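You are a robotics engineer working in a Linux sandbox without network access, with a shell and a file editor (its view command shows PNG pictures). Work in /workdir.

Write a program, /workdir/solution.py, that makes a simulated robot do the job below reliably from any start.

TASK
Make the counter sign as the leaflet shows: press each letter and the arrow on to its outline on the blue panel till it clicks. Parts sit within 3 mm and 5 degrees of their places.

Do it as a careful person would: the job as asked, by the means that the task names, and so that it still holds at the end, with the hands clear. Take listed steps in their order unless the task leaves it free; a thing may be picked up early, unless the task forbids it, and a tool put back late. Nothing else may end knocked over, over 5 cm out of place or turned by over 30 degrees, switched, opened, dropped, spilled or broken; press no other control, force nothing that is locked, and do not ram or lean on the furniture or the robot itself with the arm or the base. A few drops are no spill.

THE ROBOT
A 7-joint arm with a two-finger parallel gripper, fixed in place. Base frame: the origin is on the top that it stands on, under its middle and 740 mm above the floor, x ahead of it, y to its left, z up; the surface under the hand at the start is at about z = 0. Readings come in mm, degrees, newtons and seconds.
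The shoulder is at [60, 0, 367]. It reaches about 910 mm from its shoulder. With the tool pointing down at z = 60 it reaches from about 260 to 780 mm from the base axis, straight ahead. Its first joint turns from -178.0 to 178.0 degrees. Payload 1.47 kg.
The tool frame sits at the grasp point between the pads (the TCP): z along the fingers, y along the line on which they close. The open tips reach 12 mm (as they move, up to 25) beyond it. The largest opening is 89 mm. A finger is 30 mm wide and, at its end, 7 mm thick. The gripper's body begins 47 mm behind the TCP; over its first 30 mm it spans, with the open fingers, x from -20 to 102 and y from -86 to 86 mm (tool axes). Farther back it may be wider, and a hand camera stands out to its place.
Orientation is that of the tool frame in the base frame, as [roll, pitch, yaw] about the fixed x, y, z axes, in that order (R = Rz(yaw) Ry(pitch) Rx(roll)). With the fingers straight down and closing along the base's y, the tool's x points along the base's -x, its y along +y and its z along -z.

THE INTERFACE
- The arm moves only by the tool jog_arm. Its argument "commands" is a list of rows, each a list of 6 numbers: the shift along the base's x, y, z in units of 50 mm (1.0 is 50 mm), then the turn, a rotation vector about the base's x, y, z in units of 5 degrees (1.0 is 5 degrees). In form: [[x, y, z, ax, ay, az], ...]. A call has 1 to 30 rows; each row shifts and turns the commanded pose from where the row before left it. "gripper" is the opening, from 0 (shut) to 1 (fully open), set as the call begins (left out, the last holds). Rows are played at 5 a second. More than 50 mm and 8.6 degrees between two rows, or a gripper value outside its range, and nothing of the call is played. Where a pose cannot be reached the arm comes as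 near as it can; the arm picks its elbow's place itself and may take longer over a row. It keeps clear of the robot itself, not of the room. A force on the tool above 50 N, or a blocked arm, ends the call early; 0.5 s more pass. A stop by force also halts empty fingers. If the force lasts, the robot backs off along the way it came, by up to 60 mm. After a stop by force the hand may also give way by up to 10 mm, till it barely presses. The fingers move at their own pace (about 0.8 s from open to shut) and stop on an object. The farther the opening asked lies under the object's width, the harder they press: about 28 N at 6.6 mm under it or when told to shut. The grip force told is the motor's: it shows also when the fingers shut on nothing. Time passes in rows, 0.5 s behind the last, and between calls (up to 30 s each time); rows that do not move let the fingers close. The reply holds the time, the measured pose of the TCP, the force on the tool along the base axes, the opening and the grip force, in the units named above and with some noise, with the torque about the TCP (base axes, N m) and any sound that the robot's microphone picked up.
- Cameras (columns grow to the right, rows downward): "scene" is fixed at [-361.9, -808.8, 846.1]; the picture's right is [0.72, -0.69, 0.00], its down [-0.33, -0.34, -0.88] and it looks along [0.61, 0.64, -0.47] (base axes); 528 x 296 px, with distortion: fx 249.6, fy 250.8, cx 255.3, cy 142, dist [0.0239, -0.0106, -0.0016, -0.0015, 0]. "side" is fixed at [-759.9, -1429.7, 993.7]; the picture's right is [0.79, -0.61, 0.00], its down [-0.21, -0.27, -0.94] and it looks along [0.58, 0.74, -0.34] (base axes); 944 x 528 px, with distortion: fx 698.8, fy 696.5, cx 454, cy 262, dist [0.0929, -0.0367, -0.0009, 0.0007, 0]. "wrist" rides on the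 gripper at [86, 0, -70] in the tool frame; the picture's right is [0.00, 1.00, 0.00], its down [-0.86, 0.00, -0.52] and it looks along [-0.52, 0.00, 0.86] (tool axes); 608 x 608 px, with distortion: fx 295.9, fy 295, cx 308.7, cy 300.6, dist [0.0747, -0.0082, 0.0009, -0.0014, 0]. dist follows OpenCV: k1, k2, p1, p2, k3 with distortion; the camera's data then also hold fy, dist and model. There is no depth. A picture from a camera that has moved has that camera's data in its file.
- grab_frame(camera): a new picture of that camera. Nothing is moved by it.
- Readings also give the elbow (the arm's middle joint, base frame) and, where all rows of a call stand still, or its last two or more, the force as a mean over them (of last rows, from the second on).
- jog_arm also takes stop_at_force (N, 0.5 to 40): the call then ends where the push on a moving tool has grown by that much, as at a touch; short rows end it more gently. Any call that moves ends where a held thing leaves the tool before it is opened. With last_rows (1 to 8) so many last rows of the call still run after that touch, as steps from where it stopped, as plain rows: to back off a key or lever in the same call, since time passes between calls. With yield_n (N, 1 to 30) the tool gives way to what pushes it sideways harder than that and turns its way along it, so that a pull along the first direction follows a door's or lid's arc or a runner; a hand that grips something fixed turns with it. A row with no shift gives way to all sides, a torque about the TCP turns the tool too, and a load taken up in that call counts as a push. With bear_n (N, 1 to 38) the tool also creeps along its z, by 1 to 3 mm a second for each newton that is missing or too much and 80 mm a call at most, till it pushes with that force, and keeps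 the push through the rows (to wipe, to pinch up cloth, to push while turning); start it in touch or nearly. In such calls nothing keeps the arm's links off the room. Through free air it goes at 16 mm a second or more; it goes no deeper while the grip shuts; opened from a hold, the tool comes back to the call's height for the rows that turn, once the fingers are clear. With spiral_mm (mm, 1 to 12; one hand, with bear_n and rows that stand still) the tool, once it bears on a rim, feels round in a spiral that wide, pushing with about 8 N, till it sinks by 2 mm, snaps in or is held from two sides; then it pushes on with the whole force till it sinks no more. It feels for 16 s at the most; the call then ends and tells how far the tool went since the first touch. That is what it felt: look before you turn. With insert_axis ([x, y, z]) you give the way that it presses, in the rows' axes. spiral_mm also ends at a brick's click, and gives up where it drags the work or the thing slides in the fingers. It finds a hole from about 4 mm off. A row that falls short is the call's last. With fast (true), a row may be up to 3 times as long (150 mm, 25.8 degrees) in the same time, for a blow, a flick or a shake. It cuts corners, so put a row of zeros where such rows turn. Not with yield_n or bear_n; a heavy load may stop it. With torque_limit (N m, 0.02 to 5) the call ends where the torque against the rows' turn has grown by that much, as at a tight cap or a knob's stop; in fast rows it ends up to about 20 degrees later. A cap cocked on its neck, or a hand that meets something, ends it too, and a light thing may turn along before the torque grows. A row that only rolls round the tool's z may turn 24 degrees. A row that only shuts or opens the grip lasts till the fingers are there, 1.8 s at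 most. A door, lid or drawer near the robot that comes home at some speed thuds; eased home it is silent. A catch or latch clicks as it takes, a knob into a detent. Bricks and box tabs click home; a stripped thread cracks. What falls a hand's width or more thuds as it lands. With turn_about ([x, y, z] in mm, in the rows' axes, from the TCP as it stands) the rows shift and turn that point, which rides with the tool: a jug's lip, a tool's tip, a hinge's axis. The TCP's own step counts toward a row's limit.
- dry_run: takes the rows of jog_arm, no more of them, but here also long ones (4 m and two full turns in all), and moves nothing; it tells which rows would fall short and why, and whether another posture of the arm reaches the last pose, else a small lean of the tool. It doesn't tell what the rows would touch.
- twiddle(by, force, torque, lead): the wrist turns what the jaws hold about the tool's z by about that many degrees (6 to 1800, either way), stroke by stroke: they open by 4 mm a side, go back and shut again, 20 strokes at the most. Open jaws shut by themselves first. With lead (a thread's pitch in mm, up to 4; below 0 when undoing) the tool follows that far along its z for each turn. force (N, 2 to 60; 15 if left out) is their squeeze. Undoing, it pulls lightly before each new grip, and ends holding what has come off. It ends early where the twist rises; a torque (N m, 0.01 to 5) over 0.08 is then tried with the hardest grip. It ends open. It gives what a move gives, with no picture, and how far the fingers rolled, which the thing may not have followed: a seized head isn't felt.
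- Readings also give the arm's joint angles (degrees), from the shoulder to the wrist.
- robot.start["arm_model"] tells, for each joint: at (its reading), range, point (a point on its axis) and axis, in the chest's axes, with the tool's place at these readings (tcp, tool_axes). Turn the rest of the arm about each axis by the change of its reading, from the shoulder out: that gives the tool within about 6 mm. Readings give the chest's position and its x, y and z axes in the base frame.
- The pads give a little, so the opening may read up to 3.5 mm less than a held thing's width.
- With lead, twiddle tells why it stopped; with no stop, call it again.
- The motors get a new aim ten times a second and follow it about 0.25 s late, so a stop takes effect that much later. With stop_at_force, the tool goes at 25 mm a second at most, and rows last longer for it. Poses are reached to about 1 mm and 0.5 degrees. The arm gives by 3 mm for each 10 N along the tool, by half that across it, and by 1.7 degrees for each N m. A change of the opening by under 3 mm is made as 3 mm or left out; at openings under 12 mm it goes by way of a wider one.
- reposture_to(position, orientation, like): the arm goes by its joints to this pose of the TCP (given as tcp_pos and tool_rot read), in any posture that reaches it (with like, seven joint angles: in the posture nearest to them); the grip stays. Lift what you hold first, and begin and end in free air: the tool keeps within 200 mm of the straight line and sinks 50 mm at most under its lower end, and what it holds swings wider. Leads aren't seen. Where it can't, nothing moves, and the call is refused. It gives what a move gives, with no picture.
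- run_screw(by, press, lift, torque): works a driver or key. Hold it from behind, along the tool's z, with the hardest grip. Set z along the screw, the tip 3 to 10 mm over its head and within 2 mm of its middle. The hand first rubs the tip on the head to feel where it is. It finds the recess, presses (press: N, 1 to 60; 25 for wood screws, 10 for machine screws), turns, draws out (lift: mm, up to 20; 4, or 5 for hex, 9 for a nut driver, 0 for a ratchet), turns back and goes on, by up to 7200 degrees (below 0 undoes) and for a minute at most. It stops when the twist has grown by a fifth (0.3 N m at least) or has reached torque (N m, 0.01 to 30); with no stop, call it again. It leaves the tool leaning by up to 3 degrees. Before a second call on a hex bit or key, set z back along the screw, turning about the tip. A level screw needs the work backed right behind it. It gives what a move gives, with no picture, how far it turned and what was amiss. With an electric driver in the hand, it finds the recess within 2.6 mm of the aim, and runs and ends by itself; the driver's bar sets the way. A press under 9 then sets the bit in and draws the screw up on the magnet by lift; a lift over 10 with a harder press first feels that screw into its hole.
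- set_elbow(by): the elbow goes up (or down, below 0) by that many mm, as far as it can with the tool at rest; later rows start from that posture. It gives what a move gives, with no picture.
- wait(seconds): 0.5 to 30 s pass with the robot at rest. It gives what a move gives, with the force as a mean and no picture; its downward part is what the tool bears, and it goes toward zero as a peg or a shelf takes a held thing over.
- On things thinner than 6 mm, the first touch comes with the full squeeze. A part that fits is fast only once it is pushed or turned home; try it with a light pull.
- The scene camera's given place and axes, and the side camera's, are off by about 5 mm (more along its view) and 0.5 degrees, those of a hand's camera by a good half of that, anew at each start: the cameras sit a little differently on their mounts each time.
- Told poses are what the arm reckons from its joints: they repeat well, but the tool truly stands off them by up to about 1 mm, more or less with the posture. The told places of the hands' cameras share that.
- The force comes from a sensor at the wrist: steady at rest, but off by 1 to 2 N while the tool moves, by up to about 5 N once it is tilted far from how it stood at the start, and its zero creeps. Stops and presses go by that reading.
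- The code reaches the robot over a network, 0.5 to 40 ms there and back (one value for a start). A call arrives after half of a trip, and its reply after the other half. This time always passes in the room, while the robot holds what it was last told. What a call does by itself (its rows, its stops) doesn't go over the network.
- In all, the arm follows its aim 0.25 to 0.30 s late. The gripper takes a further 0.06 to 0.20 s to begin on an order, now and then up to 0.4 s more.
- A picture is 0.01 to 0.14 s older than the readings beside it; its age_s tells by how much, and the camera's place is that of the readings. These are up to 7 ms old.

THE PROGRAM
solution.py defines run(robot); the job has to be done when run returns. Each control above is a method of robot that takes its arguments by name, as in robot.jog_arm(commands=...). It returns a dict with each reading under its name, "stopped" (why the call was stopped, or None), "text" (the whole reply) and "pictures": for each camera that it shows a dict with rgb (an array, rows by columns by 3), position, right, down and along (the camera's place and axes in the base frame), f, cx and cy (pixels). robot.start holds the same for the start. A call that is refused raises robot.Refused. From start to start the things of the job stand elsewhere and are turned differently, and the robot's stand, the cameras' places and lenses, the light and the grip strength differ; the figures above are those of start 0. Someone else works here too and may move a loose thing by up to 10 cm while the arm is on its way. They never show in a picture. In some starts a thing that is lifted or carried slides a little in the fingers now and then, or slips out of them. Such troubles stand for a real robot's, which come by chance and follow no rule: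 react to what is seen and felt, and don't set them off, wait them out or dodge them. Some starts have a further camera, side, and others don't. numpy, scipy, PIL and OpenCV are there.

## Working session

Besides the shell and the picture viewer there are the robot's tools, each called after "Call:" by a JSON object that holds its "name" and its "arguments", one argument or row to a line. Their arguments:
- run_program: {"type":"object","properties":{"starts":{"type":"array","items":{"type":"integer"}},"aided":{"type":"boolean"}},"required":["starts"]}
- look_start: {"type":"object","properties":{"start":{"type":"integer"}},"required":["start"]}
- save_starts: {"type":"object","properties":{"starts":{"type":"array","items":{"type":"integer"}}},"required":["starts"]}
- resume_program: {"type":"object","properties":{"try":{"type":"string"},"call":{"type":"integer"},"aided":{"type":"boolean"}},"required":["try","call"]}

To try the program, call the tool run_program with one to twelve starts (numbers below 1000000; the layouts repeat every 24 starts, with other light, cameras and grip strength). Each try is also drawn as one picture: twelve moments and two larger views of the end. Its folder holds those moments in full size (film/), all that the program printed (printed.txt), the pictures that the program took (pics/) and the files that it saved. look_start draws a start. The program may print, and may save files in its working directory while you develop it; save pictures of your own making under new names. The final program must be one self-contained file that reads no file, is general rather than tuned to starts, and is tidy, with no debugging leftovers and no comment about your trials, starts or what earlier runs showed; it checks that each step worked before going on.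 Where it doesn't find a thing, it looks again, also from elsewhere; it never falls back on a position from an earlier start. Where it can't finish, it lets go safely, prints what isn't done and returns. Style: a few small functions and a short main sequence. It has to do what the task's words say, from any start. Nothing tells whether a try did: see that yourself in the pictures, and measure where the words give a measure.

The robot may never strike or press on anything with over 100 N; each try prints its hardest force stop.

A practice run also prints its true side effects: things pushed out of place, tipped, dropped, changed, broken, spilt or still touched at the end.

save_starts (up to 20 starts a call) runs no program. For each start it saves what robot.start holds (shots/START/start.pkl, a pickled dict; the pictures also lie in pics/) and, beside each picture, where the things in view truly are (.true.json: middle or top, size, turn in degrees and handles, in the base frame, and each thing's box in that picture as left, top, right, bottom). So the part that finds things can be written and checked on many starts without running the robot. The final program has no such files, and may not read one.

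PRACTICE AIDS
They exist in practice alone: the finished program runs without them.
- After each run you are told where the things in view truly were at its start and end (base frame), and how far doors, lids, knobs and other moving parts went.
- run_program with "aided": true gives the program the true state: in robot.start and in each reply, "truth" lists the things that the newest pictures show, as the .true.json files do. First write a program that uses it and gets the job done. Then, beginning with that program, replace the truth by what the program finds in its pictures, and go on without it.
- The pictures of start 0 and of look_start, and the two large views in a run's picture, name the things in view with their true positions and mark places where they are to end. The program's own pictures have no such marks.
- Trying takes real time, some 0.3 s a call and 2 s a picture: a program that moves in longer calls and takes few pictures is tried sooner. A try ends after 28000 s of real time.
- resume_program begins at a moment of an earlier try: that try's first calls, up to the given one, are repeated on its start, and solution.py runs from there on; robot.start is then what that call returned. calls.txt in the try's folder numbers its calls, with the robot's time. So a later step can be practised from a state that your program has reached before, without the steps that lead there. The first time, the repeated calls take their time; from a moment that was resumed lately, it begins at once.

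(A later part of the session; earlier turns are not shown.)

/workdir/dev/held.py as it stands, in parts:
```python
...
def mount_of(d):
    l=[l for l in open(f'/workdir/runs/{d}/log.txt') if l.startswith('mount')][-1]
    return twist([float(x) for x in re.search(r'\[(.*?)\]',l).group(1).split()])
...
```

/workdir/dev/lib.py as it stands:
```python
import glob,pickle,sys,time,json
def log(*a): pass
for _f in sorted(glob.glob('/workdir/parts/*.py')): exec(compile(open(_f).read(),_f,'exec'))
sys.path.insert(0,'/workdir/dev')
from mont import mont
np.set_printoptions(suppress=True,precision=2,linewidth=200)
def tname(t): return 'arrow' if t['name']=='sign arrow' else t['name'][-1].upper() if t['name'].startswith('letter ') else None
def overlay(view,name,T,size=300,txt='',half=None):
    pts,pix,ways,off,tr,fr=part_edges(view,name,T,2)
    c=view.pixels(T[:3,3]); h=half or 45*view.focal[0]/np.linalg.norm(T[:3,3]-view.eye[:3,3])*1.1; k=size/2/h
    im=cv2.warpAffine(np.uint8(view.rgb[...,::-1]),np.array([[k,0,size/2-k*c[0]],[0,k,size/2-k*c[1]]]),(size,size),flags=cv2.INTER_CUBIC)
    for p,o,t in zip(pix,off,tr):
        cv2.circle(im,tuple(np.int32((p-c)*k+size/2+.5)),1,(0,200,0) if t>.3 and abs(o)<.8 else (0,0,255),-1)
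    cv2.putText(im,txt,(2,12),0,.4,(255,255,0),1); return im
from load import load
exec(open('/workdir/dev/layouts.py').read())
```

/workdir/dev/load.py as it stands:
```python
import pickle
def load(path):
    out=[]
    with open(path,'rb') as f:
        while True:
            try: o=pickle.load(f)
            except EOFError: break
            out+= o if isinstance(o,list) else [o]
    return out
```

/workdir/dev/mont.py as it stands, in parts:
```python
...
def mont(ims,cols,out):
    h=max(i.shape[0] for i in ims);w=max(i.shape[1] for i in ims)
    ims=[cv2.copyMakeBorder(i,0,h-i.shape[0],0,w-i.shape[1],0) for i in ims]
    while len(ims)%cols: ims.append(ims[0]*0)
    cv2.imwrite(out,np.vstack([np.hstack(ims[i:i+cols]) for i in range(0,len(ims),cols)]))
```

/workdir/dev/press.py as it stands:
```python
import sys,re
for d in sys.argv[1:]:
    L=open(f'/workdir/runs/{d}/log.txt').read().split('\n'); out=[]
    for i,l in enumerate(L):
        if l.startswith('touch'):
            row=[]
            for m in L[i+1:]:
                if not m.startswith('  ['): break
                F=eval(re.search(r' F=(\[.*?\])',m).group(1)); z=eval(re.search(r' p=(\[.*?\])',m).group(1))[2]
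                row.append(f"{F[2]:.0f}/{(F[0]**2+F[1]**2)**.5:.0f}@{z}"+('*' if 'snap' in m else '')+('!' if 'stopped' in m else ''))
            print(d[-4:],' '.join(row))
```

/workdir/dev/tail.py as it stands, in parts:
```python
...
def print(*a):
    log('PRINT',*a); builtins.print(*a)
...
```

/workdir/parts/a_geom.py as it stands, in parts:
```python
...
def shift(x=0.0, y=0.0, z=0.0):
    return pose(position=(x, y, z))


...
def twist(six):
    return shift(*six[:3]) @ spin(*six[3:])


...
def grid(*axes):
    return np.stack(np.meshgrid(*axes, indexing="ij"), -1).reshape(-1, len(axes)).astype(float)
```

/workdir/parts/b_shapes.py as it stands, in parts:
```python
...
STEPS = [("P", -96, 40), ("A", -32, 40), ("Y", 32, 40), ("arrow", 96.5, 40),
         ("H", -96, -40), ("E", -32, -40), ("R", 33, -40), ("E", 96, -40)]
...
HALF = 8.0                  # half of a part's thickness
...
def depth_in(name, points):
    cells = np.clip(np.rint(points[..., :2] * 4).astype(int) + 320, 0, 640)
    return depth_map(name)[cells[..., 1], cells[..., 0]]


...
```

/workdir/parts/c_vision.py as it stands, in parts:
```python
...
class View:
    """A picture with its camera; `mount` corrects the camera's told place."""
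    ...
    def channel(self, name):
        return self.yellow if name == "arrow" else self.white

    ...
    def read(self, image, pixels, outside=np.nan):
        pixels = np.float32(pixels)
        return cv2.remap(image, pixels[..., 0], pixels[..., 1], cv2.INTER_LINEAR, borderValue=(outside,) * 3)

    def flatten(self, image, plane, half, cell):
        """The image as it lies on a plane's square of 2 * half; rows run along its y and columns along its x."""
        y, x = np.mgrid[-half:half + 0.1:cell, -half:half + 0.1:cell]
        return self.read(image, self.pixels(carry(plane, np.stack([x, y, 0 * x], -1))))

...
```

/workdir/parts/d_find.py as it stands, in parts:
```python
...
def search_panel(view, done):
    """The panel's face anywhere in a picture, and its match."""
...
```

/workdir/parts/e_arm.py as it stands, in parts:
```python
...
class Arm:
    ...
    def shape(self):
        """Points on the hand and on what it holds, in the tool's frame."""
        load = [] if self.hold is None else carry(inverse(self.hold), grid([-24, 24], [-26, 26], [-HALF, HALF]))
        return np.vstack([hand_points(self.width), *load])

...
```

View /workdir/runs/011_start54/film.png

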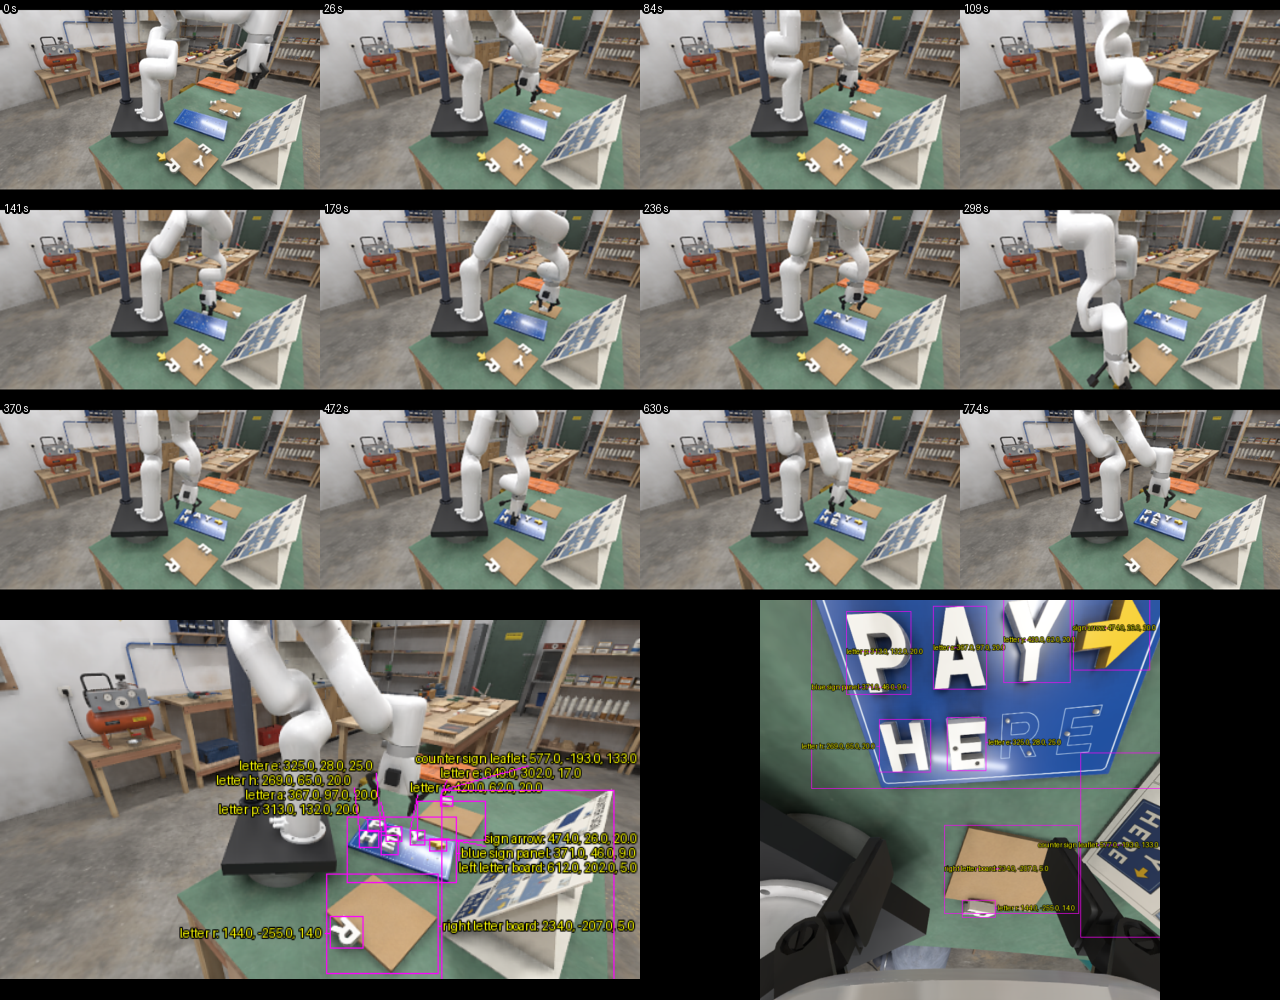

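```bash
cd /workdir && grep -n "PRINT" -B3 -A7 runs/011_start54/log.txt | sed 's/np.float64//g; s/array//g; s/ M=\[[^]]*\]//' | cut -c1-270 | head -48
```

```text
60-  [29] jog_ {'commands': 4} t=74.2 p=[549.6, 150.9, 90.5] r=[179.8, 1.0, 126.2] F=[0.1, -0.1, -0.2] w=34.0/27.8 q=[28, 31, -11, 119, 9, 30, -115] 
61-  [30] jog_ {'commands': 9} t=76.5 p=[468.6, 144.6, 87.3] r=[179.5, 0.3, 67.7] F=[0.0, 0.1, -0.4] w=34.0/27.1 q=[45, 23, -23, 136, 21, 24, -63] 
62-  [31] jog_ {'commands': 8} t=78.1 p=[418.4, 142.7, 84.2] r=[179.5, -0.5, 31.3] F=[0.3, 0.0, 0.3] w=0.0/2.4 q=[57, 19, -30, 145, 29, 19, -30] stopped in row 6: the held thing left the tool; the commanded pose is now the measured one
63:PRINT P: the part slipped out of the fingers
64-  [32] jog_ {'commands': 1} t=78.9 p=[418.4, 142.6, 84.2] r=[179.5, -0.5, 31.3] F=[0.2, 0.0, 0.2] w=0.0/21.4 q=[57, 19, -30, 145, 29, 19, -30] mean force: [0.35, 0.03, 0.26]
65-  [33] jog_ {'commands': 1, 'gripper': 1.0} t=80.4 p=[418.4, 142.6, 84.1] r=[179.5, -0.5, 31.3] F=[0.1, 0.1, 0.5] w=88.8/0.0 q=[57, 19, -30, 145, 29, 19, -30] mean force: [0.3, 0.02, 0.23]
66-  [34] jog_ {'commands': 2} t=81.4 p=[415.0, 141.6, 172.2] r=[180.0, -0.2, 21.9] F=[0.2, 0.0, 0.0] w=88.8/0.0 q=[70, -1, -48, 147, -1, 34, 0] 
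67-  [35] grab
68-  scan P [385.54  34.64  16.97   0.06  -0.06 152.01] 0 0.35 False 0
69-  [36] jog_ {'commands': 1} t=84.1 p=[410.5, 139.3, 172.6] r=[-180.0, 0.0, 21.4] F=[0.0, -0.1, 0.4] w=88.8/0.0 q=[69, -2, -48, 147, -2, 34, 2] 
70-  [37] grab
--
277-  [169] jog_ {'commands': 7} t=277.2 p=[90.4, -142.1, 170.2] r=[179.4, 10.8, -94.2] F=[-0.1, -0.2, 0.0] w=38.5/27.5 q=[-96, -53, 23, 181, 22, 62, -2] out of reach, approached as far as the arm can: row 6 (row 6: the arm would meet the robot's body; short by 32.0 mm 
278-  [170] set_ {'by': 250} t=278.1 p=[90.7, -142.2, 170.4] r=[179.4, 10.7, -94.1] F=[0.2, -0.3, 0.1] w=38.5/28.3 q=[-96, -53, 23, 181, 22, 62, -2] out of reach, approached as far as the arm can: row 1
279-  [171] jog_ {'commands': 4} t=278.8 p=[91.9, -142.4, 170.0] r=[179.4, 10.7, -94.1] F=[-0.1, -0.3, 0.1] w=38.5/27.5 q=[-96, -52, 23, 181, 23, 62, -2] out of reach, approached as far as the arm can: row 1 (row 1: the arm would meet the robot's body; short by 16.0 mm 
280:PRINT arrow: a pose is out of reach
281-  [172] jog_ {'commands': 1} t=279.5 p=[91.8, -142.4, 170.0] r=[179.4, 10.7, -94.1] F=[0.0, -0.2, -0.1] w=38.5/27.6 q=[-96, -52, 23, 181, 23, 62, -2] mean force: [-0.07, -0.33, 0.07]
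282-  [173] jog_ {'commands': 6} t=281.9 p=[74.5, -311.9, 83.7] r=[-179.8, 11.7, -101.9] F=[-0.4, -0.3, -0.1] w=38.5/27.3 q=[-117, 13, 26, 151, -7, 29, 17] 
283-  [174] jog_ {'commands': 15, 'stop_at_force': 4} t=285.6 p=[75.5, -311.8, 30.8] r=[-179.9, 12.3, -101.9] F=[0.2, -0.3, 0.6] w=38.5/27.1 q=[-110, 25, 18, 148, -16, 21, 24] stopped in row 15: the force on the tool changed by as much as was asked; the commanded pose n
284-  [175] jog_ {'commands': 1, 'gripper': 0.51} t=286.5 p=[75.5, -311.8, 30.7] r=[-179.9, 12.3, -101.9] F=[0.0, -0.4, 0.1] w=45.2/0.0 q=[-110, 25, 18, 148, -16, 21, 24] mean force: [-0.04, -0.46, 0.23]
285-  [176] jog_ {'commands': 3} t=287.6 p=[75.9, -311.3, 80.9] r=[-179.9, 12.2, -101.9] F=[-0.5, -0.3, 0.1] w=45.2/0.0 q=[-115, 14, 25, 151, -6, 29, 17] 
286-  [177] jog_ {'commands': 1, 'gripper': 1.0} t=289.0 p=[75.9, -311.7, 80.9] r=[-179.9, 12.2, -101.9] F=[-0.1, -0.6, -0.1] w=88.8/0.0 q=[-115, 14, 25, 150, -6, 29, 17] mean force: [-0.09, -0.44, -0.03]
287-  [178] jog_ {'commands': 3} t=290.1 p=[77.7, -307.6, 172.6] r=[-179.7, -0.1, -112.2] F=[0.0, -0.1, 0.2] w=88.5/0.0 q=[-111, -16, 27, 161, 13, 34, 16] 
--
378-offset 4 [ 0.2  -0.15  1.08  0.63 -0.06 -0.03] 0.7533823272470634
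379-  [236] jog_ {'commands': 1, 'gripper': 0.0} t=359.3 p=[267.4, 65.4, 143.1] r=[-179.9, 0.1, -32.4] F=[0.1, -0.4, 0.3] w=0.0/22.2 q=[-3, -31, 30, 178, 29, 33, 31] mean force: [0.2, -0.41, 0.02] | stops so far: 1
380-  [237] jog_ {'commands': 2} t=360.2 p=[268.9, 65.4, 122.5] r=[-179.9, 0.2, -32.4] F=[1.0, 0.2, 0.7] w=0.0/21.7 q=[-4, -22, 32, 178, 30, 24, 31] stops so far: 2 | stopped in row 2: the arm was blocked (arm near the robot's body); the commanded pose is now the measur
381:PRINT H: the arm was stopped on its way
382-  [238] jog_ {'commands': 1} t=360.9 p=[268.3, 65.2, 122.2] r=[-180.0, 0.3, -32.4] F=[0.2, -0.2, 0.1] w=0.0/21.2 q=[-4, -22, 32, 178, 30, 24, 31] mean force: [0.23, -0.29, 0.07] | stops so far: 2
383-  [239] jog_ {'commands': 1, 'gripper': 1.0} t=362.5 p=[268.3, 65.2, 122.1] r=[-180.0, 0.3, -32.4] F=[0.3, -0.3, 0.0] w=88.8/0.1 q=[-4, -22, 32, 178, 30, 24, 31] mean force: [0.24, -0.27, 0.05] | stops so far: 2
384-  [240] jog_ {'commands': 2} t=363.4 p=[303.5, 78.6, 167.7] r=[168.8, 9.4, -33.4] F=[1.0, 0.0, 0.0] w=88.8/0.1 q=[-17, -16, 36, 158, 12, 50, 41] stops so far: 2
385-  [241] grab
386-  scan Y [ 333.77    0.1    17.43    0.02   -0.01 -106.34] 0 0.18 False 0
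387-  scan H [265.72  64.98  18.09  -1.55   2.31 -32.11] 3 0.74 True 0
388-pinch 90 12.000000000000018 42.00000000000001 0.4848240082326491 (([-7.79, 11.88,  0.  ]), (40.49479544020898))
--
444-width 52.0 52.0
445-  [280] jog_ {'commands': 4} t=414.4 p=[310.4, -173.4, 88.4] r=[179.9, -0.1, -147.6] F=[0.5, -0.2, -0.1] w=52.0/27.9 q=[-9, 6, -23, 162, 11, 13, 105] stops so far: 3, the hardest at 50 N
446-  [281] jog_ {'commands': 8} t=416.8 p=[316.9, -71.5, 83.1] r=[-179.9, 0.2, -92.3] F=[0.3, -0.1, 0.1] w=38.5/1.3 q=[-3, 2, -11, 169, 4, 8, 74] stops so far: 3, the hardest at 50 N | stopped in row 8: the held thing left the tool; the commanded pose is now the measur
447:PRINT E: the part slipped out of the fingers
448-  [282] jog_ {'commands': 1} t=417.6 p=[316.8, -71.7, 83.1] r=[-179.9, 0.2, -92.4] F=[0.2, -0.1, 0.3] w=0.0/16.8 q=[-4, 2, -11, 169, 4, 8, 74] mean force: [0.37, -0.15, 0.2] | stops so far: 3, the hardest at 50 N
449-  [283] jog_ {'commands': 1, 'gripper': 1.0} t=419.1 p=[316.8, -71.7, 83.0] r=[-179.9, 0.2, -92.4] F=[0.3, -0.1, 0.5] w=88.8/0.1 q=[-4, 2, -11, 169, 5, 8, 74] mean force: [0.35, -0.12, 0.2] | stops so far: 3, the hardest at 50 N
450-  [284] jog_ {'commands': 4} t=420.4 p=[314.9, -67.8, 173.4] r=[-179.9, -0.2, -65.4] F=[0.7, -0.4, 0.2] w=88.8/0.1 q=[-4, -25, -13, 169, -10, 35, 58] stops so far: 3, the hardest at 50 N
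451-  [285] grab
452-  scan R [375.5   -9.1    9.71  -0.22  -0.16 -32.89] 0 0.48 False 1
453-  scan E [ 326.96 -135.65   13.28    6.36   10.31   75.46] 11 0.8 False 0
454-  scan H [433.66 -77.78  17.19  16.29 -18.78 -30.31] 25 0.36 False 0
--
```

```bash
cd /workdir && sed -n 268,277p runs/011_start54/log.txt | sed 's/np.float64//g; s/array//g; s/ M=\[[^]]*\]//' | cut -c1-330; echo; sed -n 360,412p runs/011_start54/log.txt | sed 's/np.float64//g; s/array//g; s/ M=\[[^]]*\]//; s/stopped in row [0-9]*: the force on the tool changed.*/TOUCH/' | cut -c1-250; python3 dev/press.py 011_start{49,50,51,52,53,54} | grep -E " 4[0-9]/|!"
```

```text
hover arrow [   6.97 -189.25    9.73    0.21   -0.12  -66.46] 0 0.8529831311521644 7.576415634985533 0.33813989161310865
  [163] dry every row is in reach
  [164] jog_ {'commands': 2, 'gripper': 0.59} t=268.5 p=[7.0, -181.7, 61.9] r=[-179.8, 12.4, -108.2] F=[-0.1, -0.3, 0.0] w=52.5/0.1 q=[-50, 6, -49, 172, 23, 17, -14] 
  [165] jog_ {'commands': 1, 'gripper': 0.59} t=269.2 p=[7.0, -181.4, 61.9] r=[-179.9, 12.4, -108.2] F=[-0.1, -0.5, 0.2] w=52.5/0.1 q=[-50, 6, -49, 172, 23, 17, -14] mean force: [-0.16, -0.43, 0.17]
  [166] jog_ {'commands': 8, 'stop_at_force': 5} t=271.4 p=[6.8, -181.1, 30.6] r=[-179.7, 11.9, -108.7] F=[-0.2, -0.6, 0.2] w=52.5/0.1 q=[-69, 18, -21, 167, 57, 13, -38] 
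grasp off [0.1  0.23 0.85 0.19 0.26 0.27]
  [167] jog_ {'commands': 1, 'gripper': 0.0} t=273.0 p=[6.8, -181.2, 30.7] r=[-179.7, 11.9, -108.7] F=[-0.1, -0.6, 0.7] w=38.5/27.6 q=[-69, 18, -21, 167, 57, 13, -38] mean force: [-0.27, -0.42, 0.7]
width 38.5 38.42749353605296
  [168] jog_ {'commands': 4} t=274.4 p=[6.8, -181.3, 86.2] r=[-179.4, 12.1, -108.7] F=[-0.2, -0.1, 0.0] w=38.5/27.3 q=[-54, -10, -62, 174, -23, 25, 16] 
  [169] jog_ {'commands': 7} t=277.2 p=[90.4, -142.1, 170.2] r=[179.4, 10.8, -94.2] F=[-0.1, -0.2, 0.0] w=38.5/27.5 q=[-96, -53, 23, 181, 22, 62, -2] out of reach, approached as far as the arm can: row 6 (row 6: the arm would meet the robot's body; short by 32.0 mm and 8.0 degrees)

  [224] jog_ {'commands': 1} t=344.9 p=[268.0, 65.8, 49.4] r=[-179.7, 13.0, -33.1] F=[0.6, -0.3, -0.1] w=52.0/27.9 q=[-29, 13, 37, 170, 6, 10, 35] 
  [225] jog_ {'commands': 8, 'stop_at_force': 8} t=347.0 p=[268.1, 65.2, 41.2] r=[-179.5, 12.5, -33.1] F=[0.2, -0.2, 0.2] w=52.0/27.2 q=[-25, 15, 32, 170, 3, 7, 36] TOUCH
set [ 0.05 -0.12  1.1   0.17 -0.27 -0.03]
  [226] jog_ {'commands': 1, 'gripper': 0.66} t=348.0 p=[267.8, 65.1, 41.0] r=[-179.9, 12.3, -33.2] F=[0.6, -0.3, 0.3] w=59.2/0.1 q=[-23, 15, 30, 170, 3, 7, 37] mean force: [0.42, -0.34, 0.04]
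  [227] jog_ {'commands': 3} t=349.4 p=[267.8, 64.9, 95.8] r=[-179.9, 12.2, -33.1] F=[0.6, -0.3, -0.1] w=59.2/0.1 q=[-30, -8, 48, 170, 35, 27, 17] 
  [228] jog_ {'commands': 1, 'gripper': 1.0} t=350.5 p=[267.8, 64.9, 95.8] r=[-179.9, 12.2, -33.1] F=[0.5, -0.4, 0.2] w=88.8/0.1 q=[-30, -8, 48, 170, 35, 27, 17] mean force: [0.6, -0.29, 0.09]
  [229] grab
panel [370.22  45.42  12.11   0.01   0.02 -33.38] 0.8797921683259505
offset 4 [-0.27 -0.17  0.71  0.13  0.77  0.02] 0.7633621137001814
  [230] jog_ {'commands': 1, 'gripper': 0.0} t=352.4 p=[267.8, 64.9, 95.7] r=[-179.9, 12.2, -33.1] F=[0.4, -0.3, 0.0] w=0.0/20.4 q=[-30, -8, 48, 170, 35, 27, 17] mean force: [0.63, -0.3, 0.08]
  [231] jog_ {'commands': 2} t=353.9 p=[267.5, 65.4, 78.8] r=[-179.9, 0.1, -32.3] F=[0.3, -0.4, 0.1] w=0.0/20.7 q=[-11, -2, 36, 178, 20, 4, 37] 
  [232] jog_ {'commands': 9, 'stop_at_force': 5} t=354.5 p=[267.3, 65.4, 78.5] r=[-179.9, 0.1, -32.4] F=[0.5, -0.1, 0.0] w=0.0/20.8 q=[-11, -2, 36, 178, 20, 4, 37] stops so far: 1 | stopped in row 1: the arm was blocked (arm near the robot's body); t
touch [ -0.93  -0.06 -25.59   0.1   -0.1   -0.29]
pressed [ -0.93  -0.06 -25.59   0.1   -0.1   -0.29] [ 0.5 -0.1  0. ] 0
  [233] jog_ {'commands': 4} t=355.8 p=[267.4, 65.3, 142.9] r=[-179.8, 0.1, -32.4] F=[0.1, -0.2, 0.0] w=0.0/20.6 q=[-3, -31, 30, 178, 29, 33, 31] stops so far: 1
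  [234] jog_ {'commands': 1, 'gripper': 1.0} t=357.4 p=[267.4, 65.4, 143.2] r=[-179.8, 0.1, -32.4] F=[0.3, -0.4, 0.0] w=88.8/0.0 q=[-3, -31, 30, 178, 29, 33, 31] mean force: [0.22, -0.42, 0.06] | stops so far: 1
  [235] grab
panel [370.1   45.62  11.99  -0.02   0.02 -33.41] 0.8895357882073764
offset 4 [ 0.2  -0.15  1.08  0.63 -0.06 -0.03] 0.7533823272470634
  [236] jog_ {'commands': 1, 'gripper': 0.0} t=359.3 p=[267.4, 65.4, 143.1] r=[-179.9, 0.1, -32.4] F=[0.1, -0.4, 0.3] w=0.0/22.2 q=[-3, -31, 30, 178, 29, 33, 31] mean force: [0.2, -0.41, 0.02] | stops so far: 1
  [237] jog_ {'commands': 2} t=360.2 p=[268.9, 65.4, 122.5] r=[-179.9, 0.2, -32.4] F=[1.0, 0.2, 0.7] w=0.0/21.7 q=[-4, -22, 32, 178, 30, 24, 31] stops so far: 2 | stopped in row 2: the arm was blocked (arm near the robot's body); the commanded pose i
PRINT H: the arm was stopped on its way
  [238] jog_ {'commands': 1} t=360.9 p=[268.3, 65.2, 122.2] r=[-180.0, 0.3, -32.4] F=[0.2, -0.2, 0.1] w=0.0/21.2 q=[-4, -22, 32, 178, 30, 24, 31] mean force: [0.23, -0.29, 0.07] | stops so far: 2
  [239] jog_ {'commands': 1, 'gripper': 1.0} t=362.5 p=[268.3, 65.2, 122.1] r=[-180.0, 0.3, -32.4] F=[0.3, -0.3, 0.0] w=88.8/0.1 q=[-4, -22, 32, 178, 30, 24, 31] mean force: [0.24, -0.27, 0.05] | stops so far: 2
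  [240] jog_ {'commands': 2} t=363.4 p=[303.5, 78.6, 167.7] r=[168.8, 9.4, -33.4] F=[1.0, 0.0, 0.0] w=88.8/0.1 q=[-17, -16, 36, 158, 12, 50, 41] stops so far: 2
  [241] grab
  scan Y [ 333.77    0.1    17.43    0.02   -0.01 -106.34] 0 0.18 False 0
  scan H [265.72  64.98  18.09  -1.55   2.31 -32.11] 3 0.74 True 0
pinch 90 12.000000000000018 42.00000000000001 0.4848240082326491 (([-7.79, 11.88,  0.  ]), (40.49479544020898))
  [242] jog_ {'commands': 7} t=367.9 p=[283.9, 72.9, 129.0] r=[175.2, 13.1, 15.8] F=[0.9, 0.2, 0.0] w=88.8/0.1 q=[-10, -11, 33, 164, 4, 38, 2] stops so far: 2
  [243] jog_ {'commands': 6} t=369.6 p=[266.7, 65.6, 93.7] r=[-178.3, 14.5, 58.4] F=[0.8, 0.0, 0.1] w=88.8/0.1 q=[-9, -4, 32, 169, -11, 28, -26] stops so far: 2
  [244] jog_ {'commands': 1, 'gripper': 0.7} t=370.8 p=[267.3, 65.6, 94.6] r=[-178.0, 14.0, 58.4] F=[0.7, -0.1, -0.1] w=62.0/0.1 q=[-9, -4, 31, 169, -10, 28, -27] mean force: [0.74, -0.07, -0.1] | stops so far: 2
  [245] grab
hover H [268.58  64.69  21.3    0.47   0.35 -33.39] 1 0.7624244713614249 4.307065443576802 3.05554858717606
  [246] dry every row is in reach
  [247] jog_ {'commands': 2, 'gripper': 0.63} t=372.2 p=[268.9, 64.5, 72.5] r=[-179.8, 11.8, 56.2] F=[0.6, 0.1, 0.0] w=56.0/0.0 q=[-12, 3, 29, 169, -27, 20, -13] stops so far: 2
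  [248] jog_ {'commands': 1, 'gripper': 0.63} t=372.9 p=[268.8, 64.3, 72.6] r=[-179.8, 11.8, 56.1] F=[0.7, -0.1, 0.0] w=56.0/0.1 q=[-12, 3, 29, 169, -27, 20, -13] mean force: [0.71, -0.03, -0.02] | stops so far: 2
  [249] jog_ {'commands': 8, 'stop_at_force': 5} t=375.0 p=[268.6, 64.6, 42.4] r=[-179.8, 11.8, 56.7] F=[0.5, -0.1, 0.1] w=56.0/0.1 q=[-7, 14, 18, 165, -52, 16, 6] stops so far: 2
grasp off [-0.15 -0.1   0.3  -0.27 -0.15  0.  ]
  [250] jog_ {'commands': 1, 'gripper': 0.0} t=376.7 p=[269.0, 64.3, 42.7] r=[-179.7, 11.6, 57.0] F=[3.0, -1.1, 0.1] w=42.0/27.9 q=[-7, 14, 18, 165, -52, 16, 5] mean force: [1.91, -0.83, 0.28] | stops so far: 2
width 42.0 42.00000000000001
  [251] jog_ {'commands': 4} t=378.0 p=[268.0, 64.5, 97.6] r=[-179.5, 11.7, 57.2] F=[0.4, 0.0, -0.4] w=42.0/27.4 q=[-10, -7, 33, 171, -5, 25, -29] stops so far: 2
  [252] jog_ {'commands': 1} t=378.8 p=[268.7, 65.3, 81.6] r=[179.9, 12.0, 56.5] F=[1.1, -0.3, -0.2] w=42.0/28.3 q=[-15, -1, 34, 170, -20, 21, -18] stops so far: 2
  [253] grab
held [-0.54 -0.31 -0.11 -0.35 -0.26 -0.32] 0.6842842252320441
panel [370.5   45.52  12.05  -0.06   0.02 -33.43] 0.9003496932072989
lineup 40 1.0825432789748 0.5278310987256605
  [254] jog_ {'commands': 1} t=380.1 p=[268.8, 64.8, 50.2] r=[-179.7, 11.8, 56.8] F=[0.9, -0.2, -0.4] w=42.0/27.9 q=[-14, 12, 25, 166, -49, 18, 3] stops so far: 2
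  [255] grab
held [-0.18  0.01  0.24 -0.19  0.1   0.06] 0.7046828529758951
panel [370.52  45.38  11.97  -0.11   0.03 -33.44] 0.8965945451212618
lineup 10.0 0.4300410776080134 0.228139391544961
  [256] jog_ {'commands': 1} t=381.2 p=[269.0, 64.9, 50.8] r=[-179.5, 11.4, 56.9] F=[0.8, -0.1, -0.1] w=42.0/28.3 q=[-14, 12, 25, 166, -48, 17, 2] stops so far: 2
rt51 3/1@53.4 10/3@53.2 14/4@52.8 18/5@52.8 21/5@52.8 28/8@52.7 32/8@52.7 36/8@52.7 40/9@52.0*
```

```bash
cd /workdir && grep -n "PRINT R" -B9 -A3 runs/011_start52/log.txt | sed 's/np.float64//g; s/array//g; s/ M=\[[^]]*\]//; s/stopped in row [0-9]*: the force on the tool changed.*/TOUCH/' | cut -c1-230; grep -c "left the tool" runs/011_*/log.txt
```

```text
415-hover R [211.65 -24.14  17.62  -0.05   0.04 -79.61] 0 0.9045103041595445 0.518296303459779 0.12609123257961585
416-  [269] dry every row is in reach
417-  [270] jog_ {'commands': 2, 'gripper': 0.63} t=389.0 p=[222.5, -21.4, 69.3] r=[-179.9, 12.1, 10.6] F=[0.0, 0.5, -0.2] w=56.0/0.0 q=[-11, -3, 4, 178, -12, 16, -6] 
418-  [271] jog_ {'commands': 1, 'gripper': 0.63} t=389.8 p=[222.2, -21.3, 69.4] r=[-179.9, 12.1, 10.6] F=[0.0, 0.4, -0.2] w=56.0/0.0 q=[-11, -3, 4, 179, -12, 16, -6] mean force: [-0.02, 0.37, -0.15]
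419-  [272] jog_ {'commands': 8, 'stop_at_force': 5} t=391.9 p=[221.6, -21.3, 38.7] r=[-179.9, 12.1, 10.6] F=[0.0, 0.3, -0.1] w=56.0/0.0 q=[-7, 11, -8, 175, -36, 6, 11] 
420-grasp off [ 0.07  0.05  0.28  0.06 -0.04 -0.21]
421-  [273] jog_ {'commands': 1, 'gripper': 0.0} t=393.3 p=[221.6, -21.3, 38.6] r=[-179.9, 12.1, 10.6] F=[0.0, 0.5, 0.0] w=0.0/23.0 q=[-7, 11, -8, 175, -36, 6, 11] mean force: [-0.02, 0.35, -0.06]
422-width 0.0 41.90339440814232
423-  [274] jog_ {'commands': 1, 'gripper': 0.16} t=394.5 p=[221.6, -21.3, 38.5] r=[-179.9, 12.1, 10.6] F=[0.0, 0.3, -0.1] w=14.0/0.0 q=[-7, 11, -8, 175, -36, 6, 11] mean force: [-0.02, 0.35, -0.05]
424:PRINT R: the fingers did not close on it
425-  [275] jog_ {'commands': 3} t=395.8 p=[221.2, -20.8, 82.4] r=[-179.9, 12.1, 10.6] F=[0.1, 0.5, -0.1] w=14.0/0.0 q=[-12, -9, 7, 180, -5, 21, -10] 
426-  [276] jog_ {'commands': 1, 'gripper': 1.0} t=397.4 p=[221.2, -20.8, 82.3] r=[-179.9, 12.1, 10.6] F=[0.1, 0.6, -0.1] w=88.4/0.0 q=[-12, -9, 7, 180, -5, 21, -10] mean force: [0.05, 0.5, -0.07]
427-  [277] jog_ {'commands': 3} t=398.6 p=[257.7, -27.5, 169.6] r=[-173.6, 13.5, 18.0] F=[-0.1, 0.1, 0.0] w=88.4/0.2 q=[-10, -26, 3, 168, 2, 52, -26] 
--
437-  [283] dry every row is in reach
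438-  [284] jog_ {'commands': 2, 'gripper': 0.74} t=407.4 p=[279.7, -37.6, 64.7] r=[-179.9, 0.1, -68.8] F=[0.0, 0.3, 0.3] w=65.6/0.0 q=[-11, 4, 2, 176, 4, -1, 56] 
439-  [285] jog_ {'commands': 1, 'gripper': 0.74} t=408.2 p=[279.4, -37.3, 64.9] r=[-179.9, 0.0, -68.8] F=[0.1, 0.4, 0.1] w=65.6/0.1 q=[-10, 4, 2, 177, 4, -1, 56] mean force: [0.04, 0.39, 0.04]
440-  [286] jog_ {'commands': 8, 'stop_at_force': 5} t=410.4 p=[281.4, -36.5, 34.9] r=[-179.9, 0.0, -68.3] F=[0.0, 0.2, 0.2] w=65.6/0.0 q=[-11, 17, 3, 174, 4, -11, 56] 
441-grasp off [-0.05 -1.22 -0.09  0.05  0.18 -0.22]
442-  [287] jog_ {'commands': 1, 'gripper': 0.0} t=412.5 p=[281.1, -36.4, 34.9] r=[-179.9, 0.0, -68.3] F=[0.1, 0.3, 0.1] w=52.0/28.1 q=[-11, 17, 3, 174, 4, -11, 56] mean force: [0.13, 0.27, 0.28]
443-width 52.0 52.0
444-  [288] jog_ {'commands': 4} t=413.9 p=[280.4, -36.2, 90.4] r=[-179.9, 0.0, -68.3] F=[0.0, 0.3, -0.6] w=52.0/27.5 q=[-10, -6, 2, 178, 2, 8, 58] 
445-  [289] jog_ {'commands': 8} t=415.9 p=[392.3, -90.0, 83.8] r=[180.0, 0.2, -18.6] F=[-0.1, 0.2, -0.3] w=0.0/12.4 q=[-16, 12, 1, 154, -1, 14, 4] stopped in row 8: the held thing left the tool; the commanded pose is now the meas
446:PRINT R: the part slipped out of the fingers
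447-  [290] jog_ {'commands': 1} t=416.7 p=[392.2, -90.0, 83.9] r=[180.0, 0.1, -18.7] F=[0.0, 0.2, -0.2] w=0.0/14.9 q=[-16, 11, 1, 154, -1, 14, 4] mean force: [0.02, 0.25, -0.23]
448-  [291] jog_ {'commands': 1, 'gripper': 1.0} t=418.3 p=[392.2, -90.0, 83.8] r=[180.0, 0.1, -18.7] F=[0.0, 0.3, -0.3] w=88.8/0.1 q=[-16, 12, 1, 154, -1, 14, 4] mean force: [0.01, 0.26, -0.21]
449-  [292] jog_ {'commands': 2} t=419.3 p=[388.8, -89.4, 172.8] r=[179.9, 0.0, -15.1] F=[0.5, 0.0, 0.1] w=88.8/0.1 q=[-16, -8, 1, 155, 0, 33, 0] 
--
455-  [295] jog_ {'commands': 8} t=426.1 p=[365.7, -79.4, 84.9] r=[-179.9, 0.0, -126.9] F=[0.0, 0.3, -0.3] w=88.8/0.0 q=[-14, 8, 0, 160, 0, 12, 113] 
456-  [296] jog_ {'commands': 1, 'gripper': 0.7} t=427.3 p=[365.6, -79.4, 84.8] r=[-179.9, 0.0, -126.9] F=[0.0, 0.4, -0.2] w=62.0/0.0 q=[-14, 8, 0, 160, 0, 12, 113] mean force: [0.06, 0.31, -0.25]
457-  [297] grab
458-hover R [360.23 -86.21   8.61   0.06  -0.05 -37.09] 0 0.8590919384208201 3.4548982361289675 0.06655376348327756
459-  [298] dry every row is in reach
460-  [299] jog_ {'commands': 2, 'gripper': 0.63} t=428.5 p=[364.6, -79.1, 57.8] r=[-180.0, -0.1, -126.9] F=[0.2, 0.2, 0.0] w=56.0/0.0 q=[-14, 15, 0, 159, 0, 6, 112] 
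461-  [300] jog_ {'commands': 1, 'gripper': 0.63} t=429.3 p=[364.5, -79.0, 57.6] r=[-179.9, -0.1, -126.9] F=[0.1, 0.4, 0.1] w=56.0/0.0 q=[-14, 15, 0, 159, 0, 6, 112] mean force: [0.17, 0.35, -0.04]
462-  [301] jog_ {'commands': 8, 'stop_at_force': 5} t=431.7 p=[364.4, -80.2, 30.5] r=[179.8, 0.3, -127.4] F=[0.6, 0.2, 1.1] w=56.0/0.1 q=[-16, 22, 1, 158, 1, 1, 111] TOUCH
463-grasp off [ 0.66 -0.76 -3.11 -0.23 -0.22  0.31]
464:PRINT R: the fingers met something beside it
465-  [302] jog_ {'commands': 3} t=432.9 p=[364.4, -79.7, 76.4] r=[179.9, 0.4, -127.4] F=[0.4, 0.2, -0.2] w=56.0/0.1 q=[-15, 10, 0, 160, 2, 10, 111] 
466-  [303] jog_ {'commands': 1, 'gripper': 1.0} t=434.3 p=[364.3, -79.6, 76.2] r=[179.9, 0.4, -127.4] F=[0.1, 0.2, -0.3] w=88.8/0.0 q=[-15, 10, 0, 160, 2, 10, 111] mean force: [0.13, 0.17, -0.3]
467-  [304] jog_ {'commands': 8} t=436.5 p=[361.9, -76.2, 172.8] r=[-179.9, -0.4, -64.6] F=[0.0, 0.1, -0.3] w=88.8/0.0 q=[-14, -14, 0, 160, 0, 33, 51] 
runs/011_start49/log.txt:0
runs/011_start50/log.txt:1
runs/011_start51/log.txt:1
runs/011_start52/log.txt:1
runs/011_start53/log.txt:0
runs/011_start54/log.txt:2
```

```bash
cd /workdir && for s in 49 50 51 52 53 54; do echo == $s; grep "^  scan" runs/011_start$s/log.txt | awk '{m=$(NF-2); if (m>0.45 && m<0.62) print}' | cut -c1-100 | head -9; done; cat dev/layouts.py dev/held.py dev/shots.py
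```

```text
== 49
  scan A [315.78 -38.04  17.38 -11.32 -19.02 107.36] 19 0.46 False 0
  scan Y [453.62 -21.23  17.29 -17.56  12.48 -40.62] 21 0.46 False 0
  scan P [189.28  68.55  17.42   0.07  -0.01 131.2 ] 0 0.59 False 0
== 50
  scan A [ 471.16 -396.91   17.28  -33.36   -3.03 -116.94] 28 0.53 False 0
== 51
  scan Y [585.68  -0.11  16.87 -16.97 -14.84  36.15] 22 0.46 False 0
  scan P [565.81  -9.02  17.19 -14.26  -9.78 -59.41] 17 0.48 False 1
  scan A [ 576.34  -10.56   14.69  -19.68   24.83 -150.98] 23 0.46 False 1
== 52
  scan R [213.36 -22.39  17.37   0.07   0.04 -79.79] 0 0.58 False 0
== 53
  scan A [ 235.64 -305.75   17.07   -4.79   30.6   158.73] 22 0.46 False 0
  scan H [ 131.42 -254.75   16.85   23.36   -9.84  174.11] 17 0.51 False 0
  scan arrow [ 395.26   31.77   18.68    0.02    0.06 -138.21] 0 0.6 False 1
  scan P [ 392.67 -275.95   16.31    6.18   30.89 -177.04] 20 0.49 False 1
  scan P [ 473.3  -250.1    16.61   -0.05   -0.05  -90.5 ] 0 0.48 False 0
== 54
  scan E [ 312.6  -174.22   16.97    0.03    0.02 -147.39] 0 0.46 False 0
  scan P [664.78 -13.37  16.98  -0.05   0.03 -50.12] 0 0.52 False 0
  scan R [377.44  -4.77  15.03  22.29   5.82 -35.09] 23 0.51 False 0
  scan R [375.5   -9.1    9.71  -0.22  -0.16 -32.89] 0 0.48 False 1
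  scan R [375.8   -8.53   7.94  -0.42  -0.18 -32.98] 0 0.54 False 1
  scan E [321.95  23.54  15.99   0.32  -0.05 -30.92] 0 0.6 True 0
import glob,json
def layout(k):
    out={}
    def add(ts):
        for t in ts or []:
            key=(t['name'],)+((tuple(np.round(np.array(t['centre'][:2])/30)),) if t['name']=='letter e' else ())
            out.setdefault(key,t)
    for f in glob.glob(f'/workdir/shots/{k}/pics/*.true.json'):
        j=json.load(open(f)); add(j if isinstance(j,list) else j.get('things',j.get('truth')))
    for d in glob.glob(f'/workdir/runs/00[69]_start{k+24}/shots.pkl'):
        for sh in load(d): add(sh['truth'])
    return list(out.values())
def tpose(t): return shift(*t['centre'])@spin(z=t['yaw'])
def named(ts,n): return [t for t in ts if t['name']==n]
exec(open('/workdir/dev/lib.py').read())
import re
def mount_of(d):
    l=[l for l in open(f'/workdir/runs/{d}/log.txt') if l.startswith('mount')][-1]
    return twist([float(x) for x in re.search(r'\[(.*?)\]',l).group(1).split()])
def helds(d):
    """(shot, name) of the pictures in which a held part was measured"""
    L=open(f'/workdir/runs/{d}/log.txt').read().split('\n'); S={s['n']:s for s in load(f'/workdir/runs/{d}/shots.pkl')}; out=[]
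    for i,l in enumerate(L):
        if l.startswith('hover'): name=l.split()[1]
        if l.endswith('grab'): n=int(re.search(r'\[(\d+)\]',l).group(1))
        if l.startswith('held'): out.append((S[n],name,l))
    return out
import sys; sys.path.insert(0,'/workdir/dev')
from load import load; from mont import mont
import cv2,numpy as np
d=sys.argv[1]; size=int(sys.argv[2]); ns=[int(a) for a in sys.argv[3:]]
ims=[]
for sh in load(f'/workdir/runs/{d}/shots.pkl'):
    if ns and sh['n'] not in ns: continue
    im=cv2.resize(np.uint8(sh['pic']['rgb'])[...,::-1],(size,size),interpolation=cv2.INTER_AREA); cv2.putText(im,str(sh['n']),(4,18),0,.6,(0,255,255),2); ims.append(im)
mont(ims,min(len(ims),max(1,1600//size)),'/tmp/m.png')
```

```bash
cd /workdir && cat > dev/faces.py <<'E'
exec(open('/workdir/dev/held.py').read())
def vec(l): return [float(x) for x in re.search(r'\[(.*?)\]',l).group(1).split()]
def cases(d):
    """(kind, shot, name, place, match) for hover and close scan fits"""
    L=open(f'/workdir/runs/{d}/log.txt').read().split('\n'); S={s['n']:s for s in load(f'/workdir/runs/{d}/shots.pkl')}; out=[]; last=None
    for l in L:
        if l.endswith('grab'): n=int(re.search(r'\[(\d+)\]',l).group(1))
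        if l.startswith('hover'): out.append(('hover',S[n],l.split()[1],twist(vec(l)),float(l.split(']')[1].split()[1])))
        if l.startswith('  scan'):
            w=l.split(']')[1].split()
            out.append(('near' if w[2]=='True' else 'far',S[n],l.split()[1],twist(vec(l)),float(w[1])))
    return out
E
cat > /tmp/p.py <<'E'
exec(open('/workdir/dev/faces.py').read())
ims=[]
for d in ['011_start54','011_start52']:
    m=mount_of(d)
    for kind,sh,name,T,match in cases(d):
        if kind=='far' or (d[-2:]=='52' and kind!='hover') or (d[-2:]=='54' and sh['n']<270): continue
        v=View(sh['pic'],m); f=v.flatten(v.rgb,T@shift(z=HALF),30,.5)[::-1]
        im=np.uint8(np.nan_to_num(f)[...,::-1]).copy(); cv2.putText(im,f"{sh['n']}{kind[0]} {match:.2f}",(2,10),0,.35,(0,0,255),1); ims.append(im)
print(len(ims)); mont(ims[:44],11,'/tmp/m.png')
E
python3 /tmp/p.py
```

```text
38
```

View /tmp/m.png

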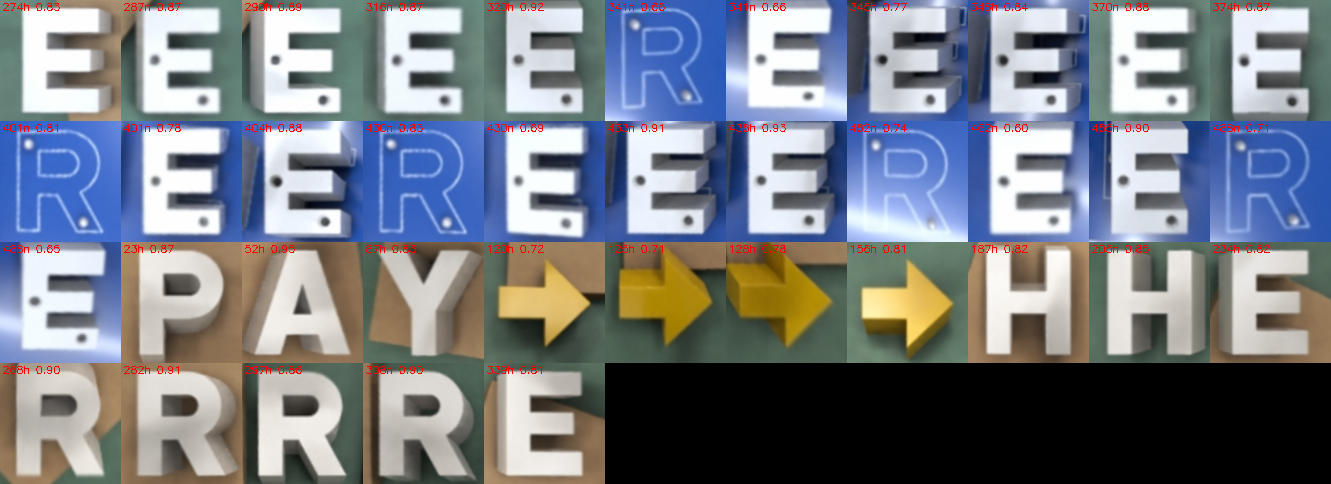

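```bash
cd /workdir && cat > /tmp/p.py <<'E'
exec(open('/workdir/dev/faces.py').read())
FACE=grid(np.arange(-30,30.1,.5),np.arange(-30,30.1,.5))[:,::-1].reshape(121,121,2)
def metrics(v,name,T):
    plane=T@shift(z=HALF); depth=depth_in(name,FACE)
    ink=np.nan_to_num(v.flatten(v.ink,plane,30,.5)); hand=np.nan_to_num(v.flatten(v.hand,plane,30,.5),nan=1)
    closed=cv2.morphologyEx(ink,cv2.MORPH_CLOSE,cv2.getStructuringElement(cv2.MORPH_ELLIPSE,(15,15)))
    pit=(1-ink/(closed+1))*(depth>4)
    tops=np.sort(pit[(pit==ndimage.maximum_filter(pit,31))&(pit>0)])[::-1]
    col=np.nanmedian(v.flatten(v.channel(name),plane,30,.5)[depth>2])/v.level
    blue=np.nanmean(v.flatten(v.blue,plane,30,.5)[depth>2])
    return np.r_[np.r_[tops,0,0][:2],col,blue]
R=[]
for d in ['010_start24','010_start25']+[f'011_start{s}' for s in range(49,55)]:
    m=mount_of(d); V={}
    for kind,sh,name,T,match in cases(d):
        if match<.45: continue
        v=V.get(sh['n']) or View(sh['pic'],m); V={sh['n']:v}
        real=any(tname(t)==name and np.linalg.norm(np.array(t['centre'][:2])-T[:2,3])<10 for t in sh['truth'] or [])
        flip=d=='011_start54' and name=='E' and sh['n']>284 and T[1,3]<200
        R.append((d[-2:],sh['n'],kind,name,match,real,flip,*metrics(v,name,T)))
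pickle.dump(R,open('/tmp/R.pkl','wb'))
for lab,f in (('up hover',lambda r:r[5] and not r[6] and r[2]=='hover'),('up near',lambda r:r[5] and not r[6] and r[2]=='near'),('up far',lambda r:r[5] and not r[6] and r[2]=='far'),('flip',lambda r:r[5] and r[6]),('junk',lambda r:not r[5])):
    A=np.array([r[7:] for r in R if f(r)]); print(lab,len(A)); print(np.nanpercentile(A,[0,5,50,95,100],axis=0).T)
for r in R:
    if not r[5]: print(r[:5],np.array(r[7:]))
E
python3 /tmp/p.py 2>&1 | grep -v -i warn
```

```text
  col=np.nanmedian(v.flatten(v.channel(name),plane,30,.5)[depth>2])/v.level
  blue=np.nanmean(v.flatten(v.blue,plane,30,.5)[depth>2])
up hover 85
[[0.01 0.01 0.03 0.06 0.77]
 [0.01 0.01 0.02 0.05 0.75]
 [0.03 0.78 1.69 1.95 2.03]
 [0.   0.   0.   0.09 0.11]]
up near 116
[[0.01 0.01 0.02 0.04 0.71]
 [0.   0.01 0.02 0.03 0.64]
 [0.03 0.61 1.76 2.   2.17]
 [0.   0.   0.   0.08 0.11]]
up far 103
[[ 0.01  0.01  1.    1.    1.  ]
 [ 0.01  0.01  1.    1.    1.  ]
 [-0.13  0.24  1.78  1.99  2.12]
 [ 0.    0.    0.    0.03  0.12]]
flip 14
[[0.49 0.56 0.66 0.84 0.85]
 [0.48 0.52 0.63 0.69 0.72]
 [1.54 1.6  1.75 1.88 1.91]
 [0.   0.   0.04 0.09 0.1 ]]
junk 25
[[ 0.07  0.18  0.44  1.    1.  ]
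 [ 0.06  0.09  0.33  1.    1.  ]
 [-0.5  -0.26  0.05  1.23  1.68]
 [ 0.    0.13  0.91  0.98  0.99]]
('24', 21, 'far', 'Y', 0.47) [0.34 0.27 0.05 0.77]
('24', 21, 'far', 'P', 0.48) [0.07 0.06 1.68 0.13]
('49', 18, 'far', 'A', 0.46) [ 0.44  0.07 -0.5   0.94]
('49', 18, 'far', 'Y', 0.46) [ 0.58  0.44 -0.18  0.98]
('49', 18, 'far', 'P', 0.59) [ 1.  1. nan nan]
('50', 18, 'far', 'E', 0.45) [0.32 0.26 0.19 0.81]
('50', 18, 'far', 'P', 0.45) [0.18 0.17 0.93 0.19]
('50', 210, 'far', 'A', 0.53) [0.23 0.23 1.24 0.13]
('51', 18, 'far', 'Y', 0.46) [0.19 0.14 0.35 0.85]
('51', 102, 'far', 'P', 0.48) [ 0.55  0.23 -0.19  0.99]
('51', 119, 'far', 'A', 0.46) [ 0.46  0.32 -0.13  0.98]
('53', 20, 'far', 'A', 0.46) [0.39 0.33 0.14 0.62]
('53', 20, 'far', 'P', 0.45) [ 0.4   0.36 -0.1   0.96]
('53', 20, 'far', 'H', 0.51) [0.25 0.24 0.25 0.  ]
('53', 92, 'far', 'P', 0.49) [0.37 0.33 0.28 0.91]
('53', 344, 'far', 'P', 0.48) [1.   1.   1.15 0.35]
('54', 18, 'far', 'P', 0.52) [ 1.  1. nan nan]
('54', 57, 'far', 'R', 0.51) [0.25 0.15 0.65 0.7 ]
('54', 285, 'far', 'R', 0.48) [ 0.52  0.35 -0.25  0.98]
('54', 287, 'far', 'R', 0.54) [ 0.44  0.38 -0.09  0.98]
('54', 341, 'near', 'R', 0.66) [ 0.6   0.4  -0.14  0.97]
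('54', 401, 'near', 'R', 0.81) [ 0.56  0.54 -0.26  0.98]
('54', 430, 'near', 'R', 0.83) [ 0.53  0.53 -0.26  0.98]
('54', 462, 'near', 'R', 0.74) [0.51 0.15 0.34 0.86]
('54', 488, 'near', 'R', 0.71) [ 0.57  0.42 -0.15  0.98]
```

```bash
cd /workdir && cat > /tmp/p.py <<'E'
exec(open('/workdir/dev/faces.py').read())
R=pickle.load(open('/tmp/R.pkl','rb')); ims=[]
bad=[r for r in R if r[5] and not r[6] and r[2]!='far' and (r[7]>.07 or r[9]<.5)]
for r in bad:
    d=glob.glob(f'/workdir/runs/01[01]_start{r[0]}')[0].split('/')[-1]
    for kind,sh,name,T,match in cases(d):
        if sh['n']==r[1] and name==r[3] and kind==r[2]:
            v=View(sh['pic'],mount_of(d)); f=v.flatten(v.rgb,T@shift(z=HALF),30,.5)[::-1]
            im=np.uint8(np.nan_to_num(f)[...,::-1]).copy(); cv2.putText(im,f"{r[0]}/{r[1]} {r[7]:.2f} {r[9]:.1f}",(2,10),0,.35,(0,0,255),1); ims.append(im)
# the studs
sh=load('/workdir/runs/011_start52/shots.pkl'); m=mount_of('011_start52'); out=[]
for s in sh:
    if 9<s['n']<20:
        v=View(s['pic'],m); P,q=search_panel(v,0); out.append(v.flatten(v.rgb,P@shift(z=4),140,.25)[::-1][250:-250])
P=np.uint8(np.nan_to_num(np.nanmean(out,0))[...,::-1]).copy()
for st,(n,x,y) in enumerate(STEPS):
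    for gx in range(-20,21,10):
        for gy in range(-20,21,10): cv2.circle(P,(int((x+gx+140)*4),int((140-y-gy)*4)-250),1,(0,0,255),-1)
mont(ims[:9]+[np.zeros((121,121,3),np.uint8)]*(9-len(ims[:9])),9,'/tmp/m.png'); A=cv2.imread('/tmp/m.png'); A=np.pad(A,((0,0),(0,P.shape[1]-A.shape[1]),(0,0)))
cv2.imwrite('/tmp/m.png',np.vstack([A,P])); print(len(ims),len(out))
E
python3 /tmp/p.py 2>&1 | grep -v -i warn
```

```text
11 3
```

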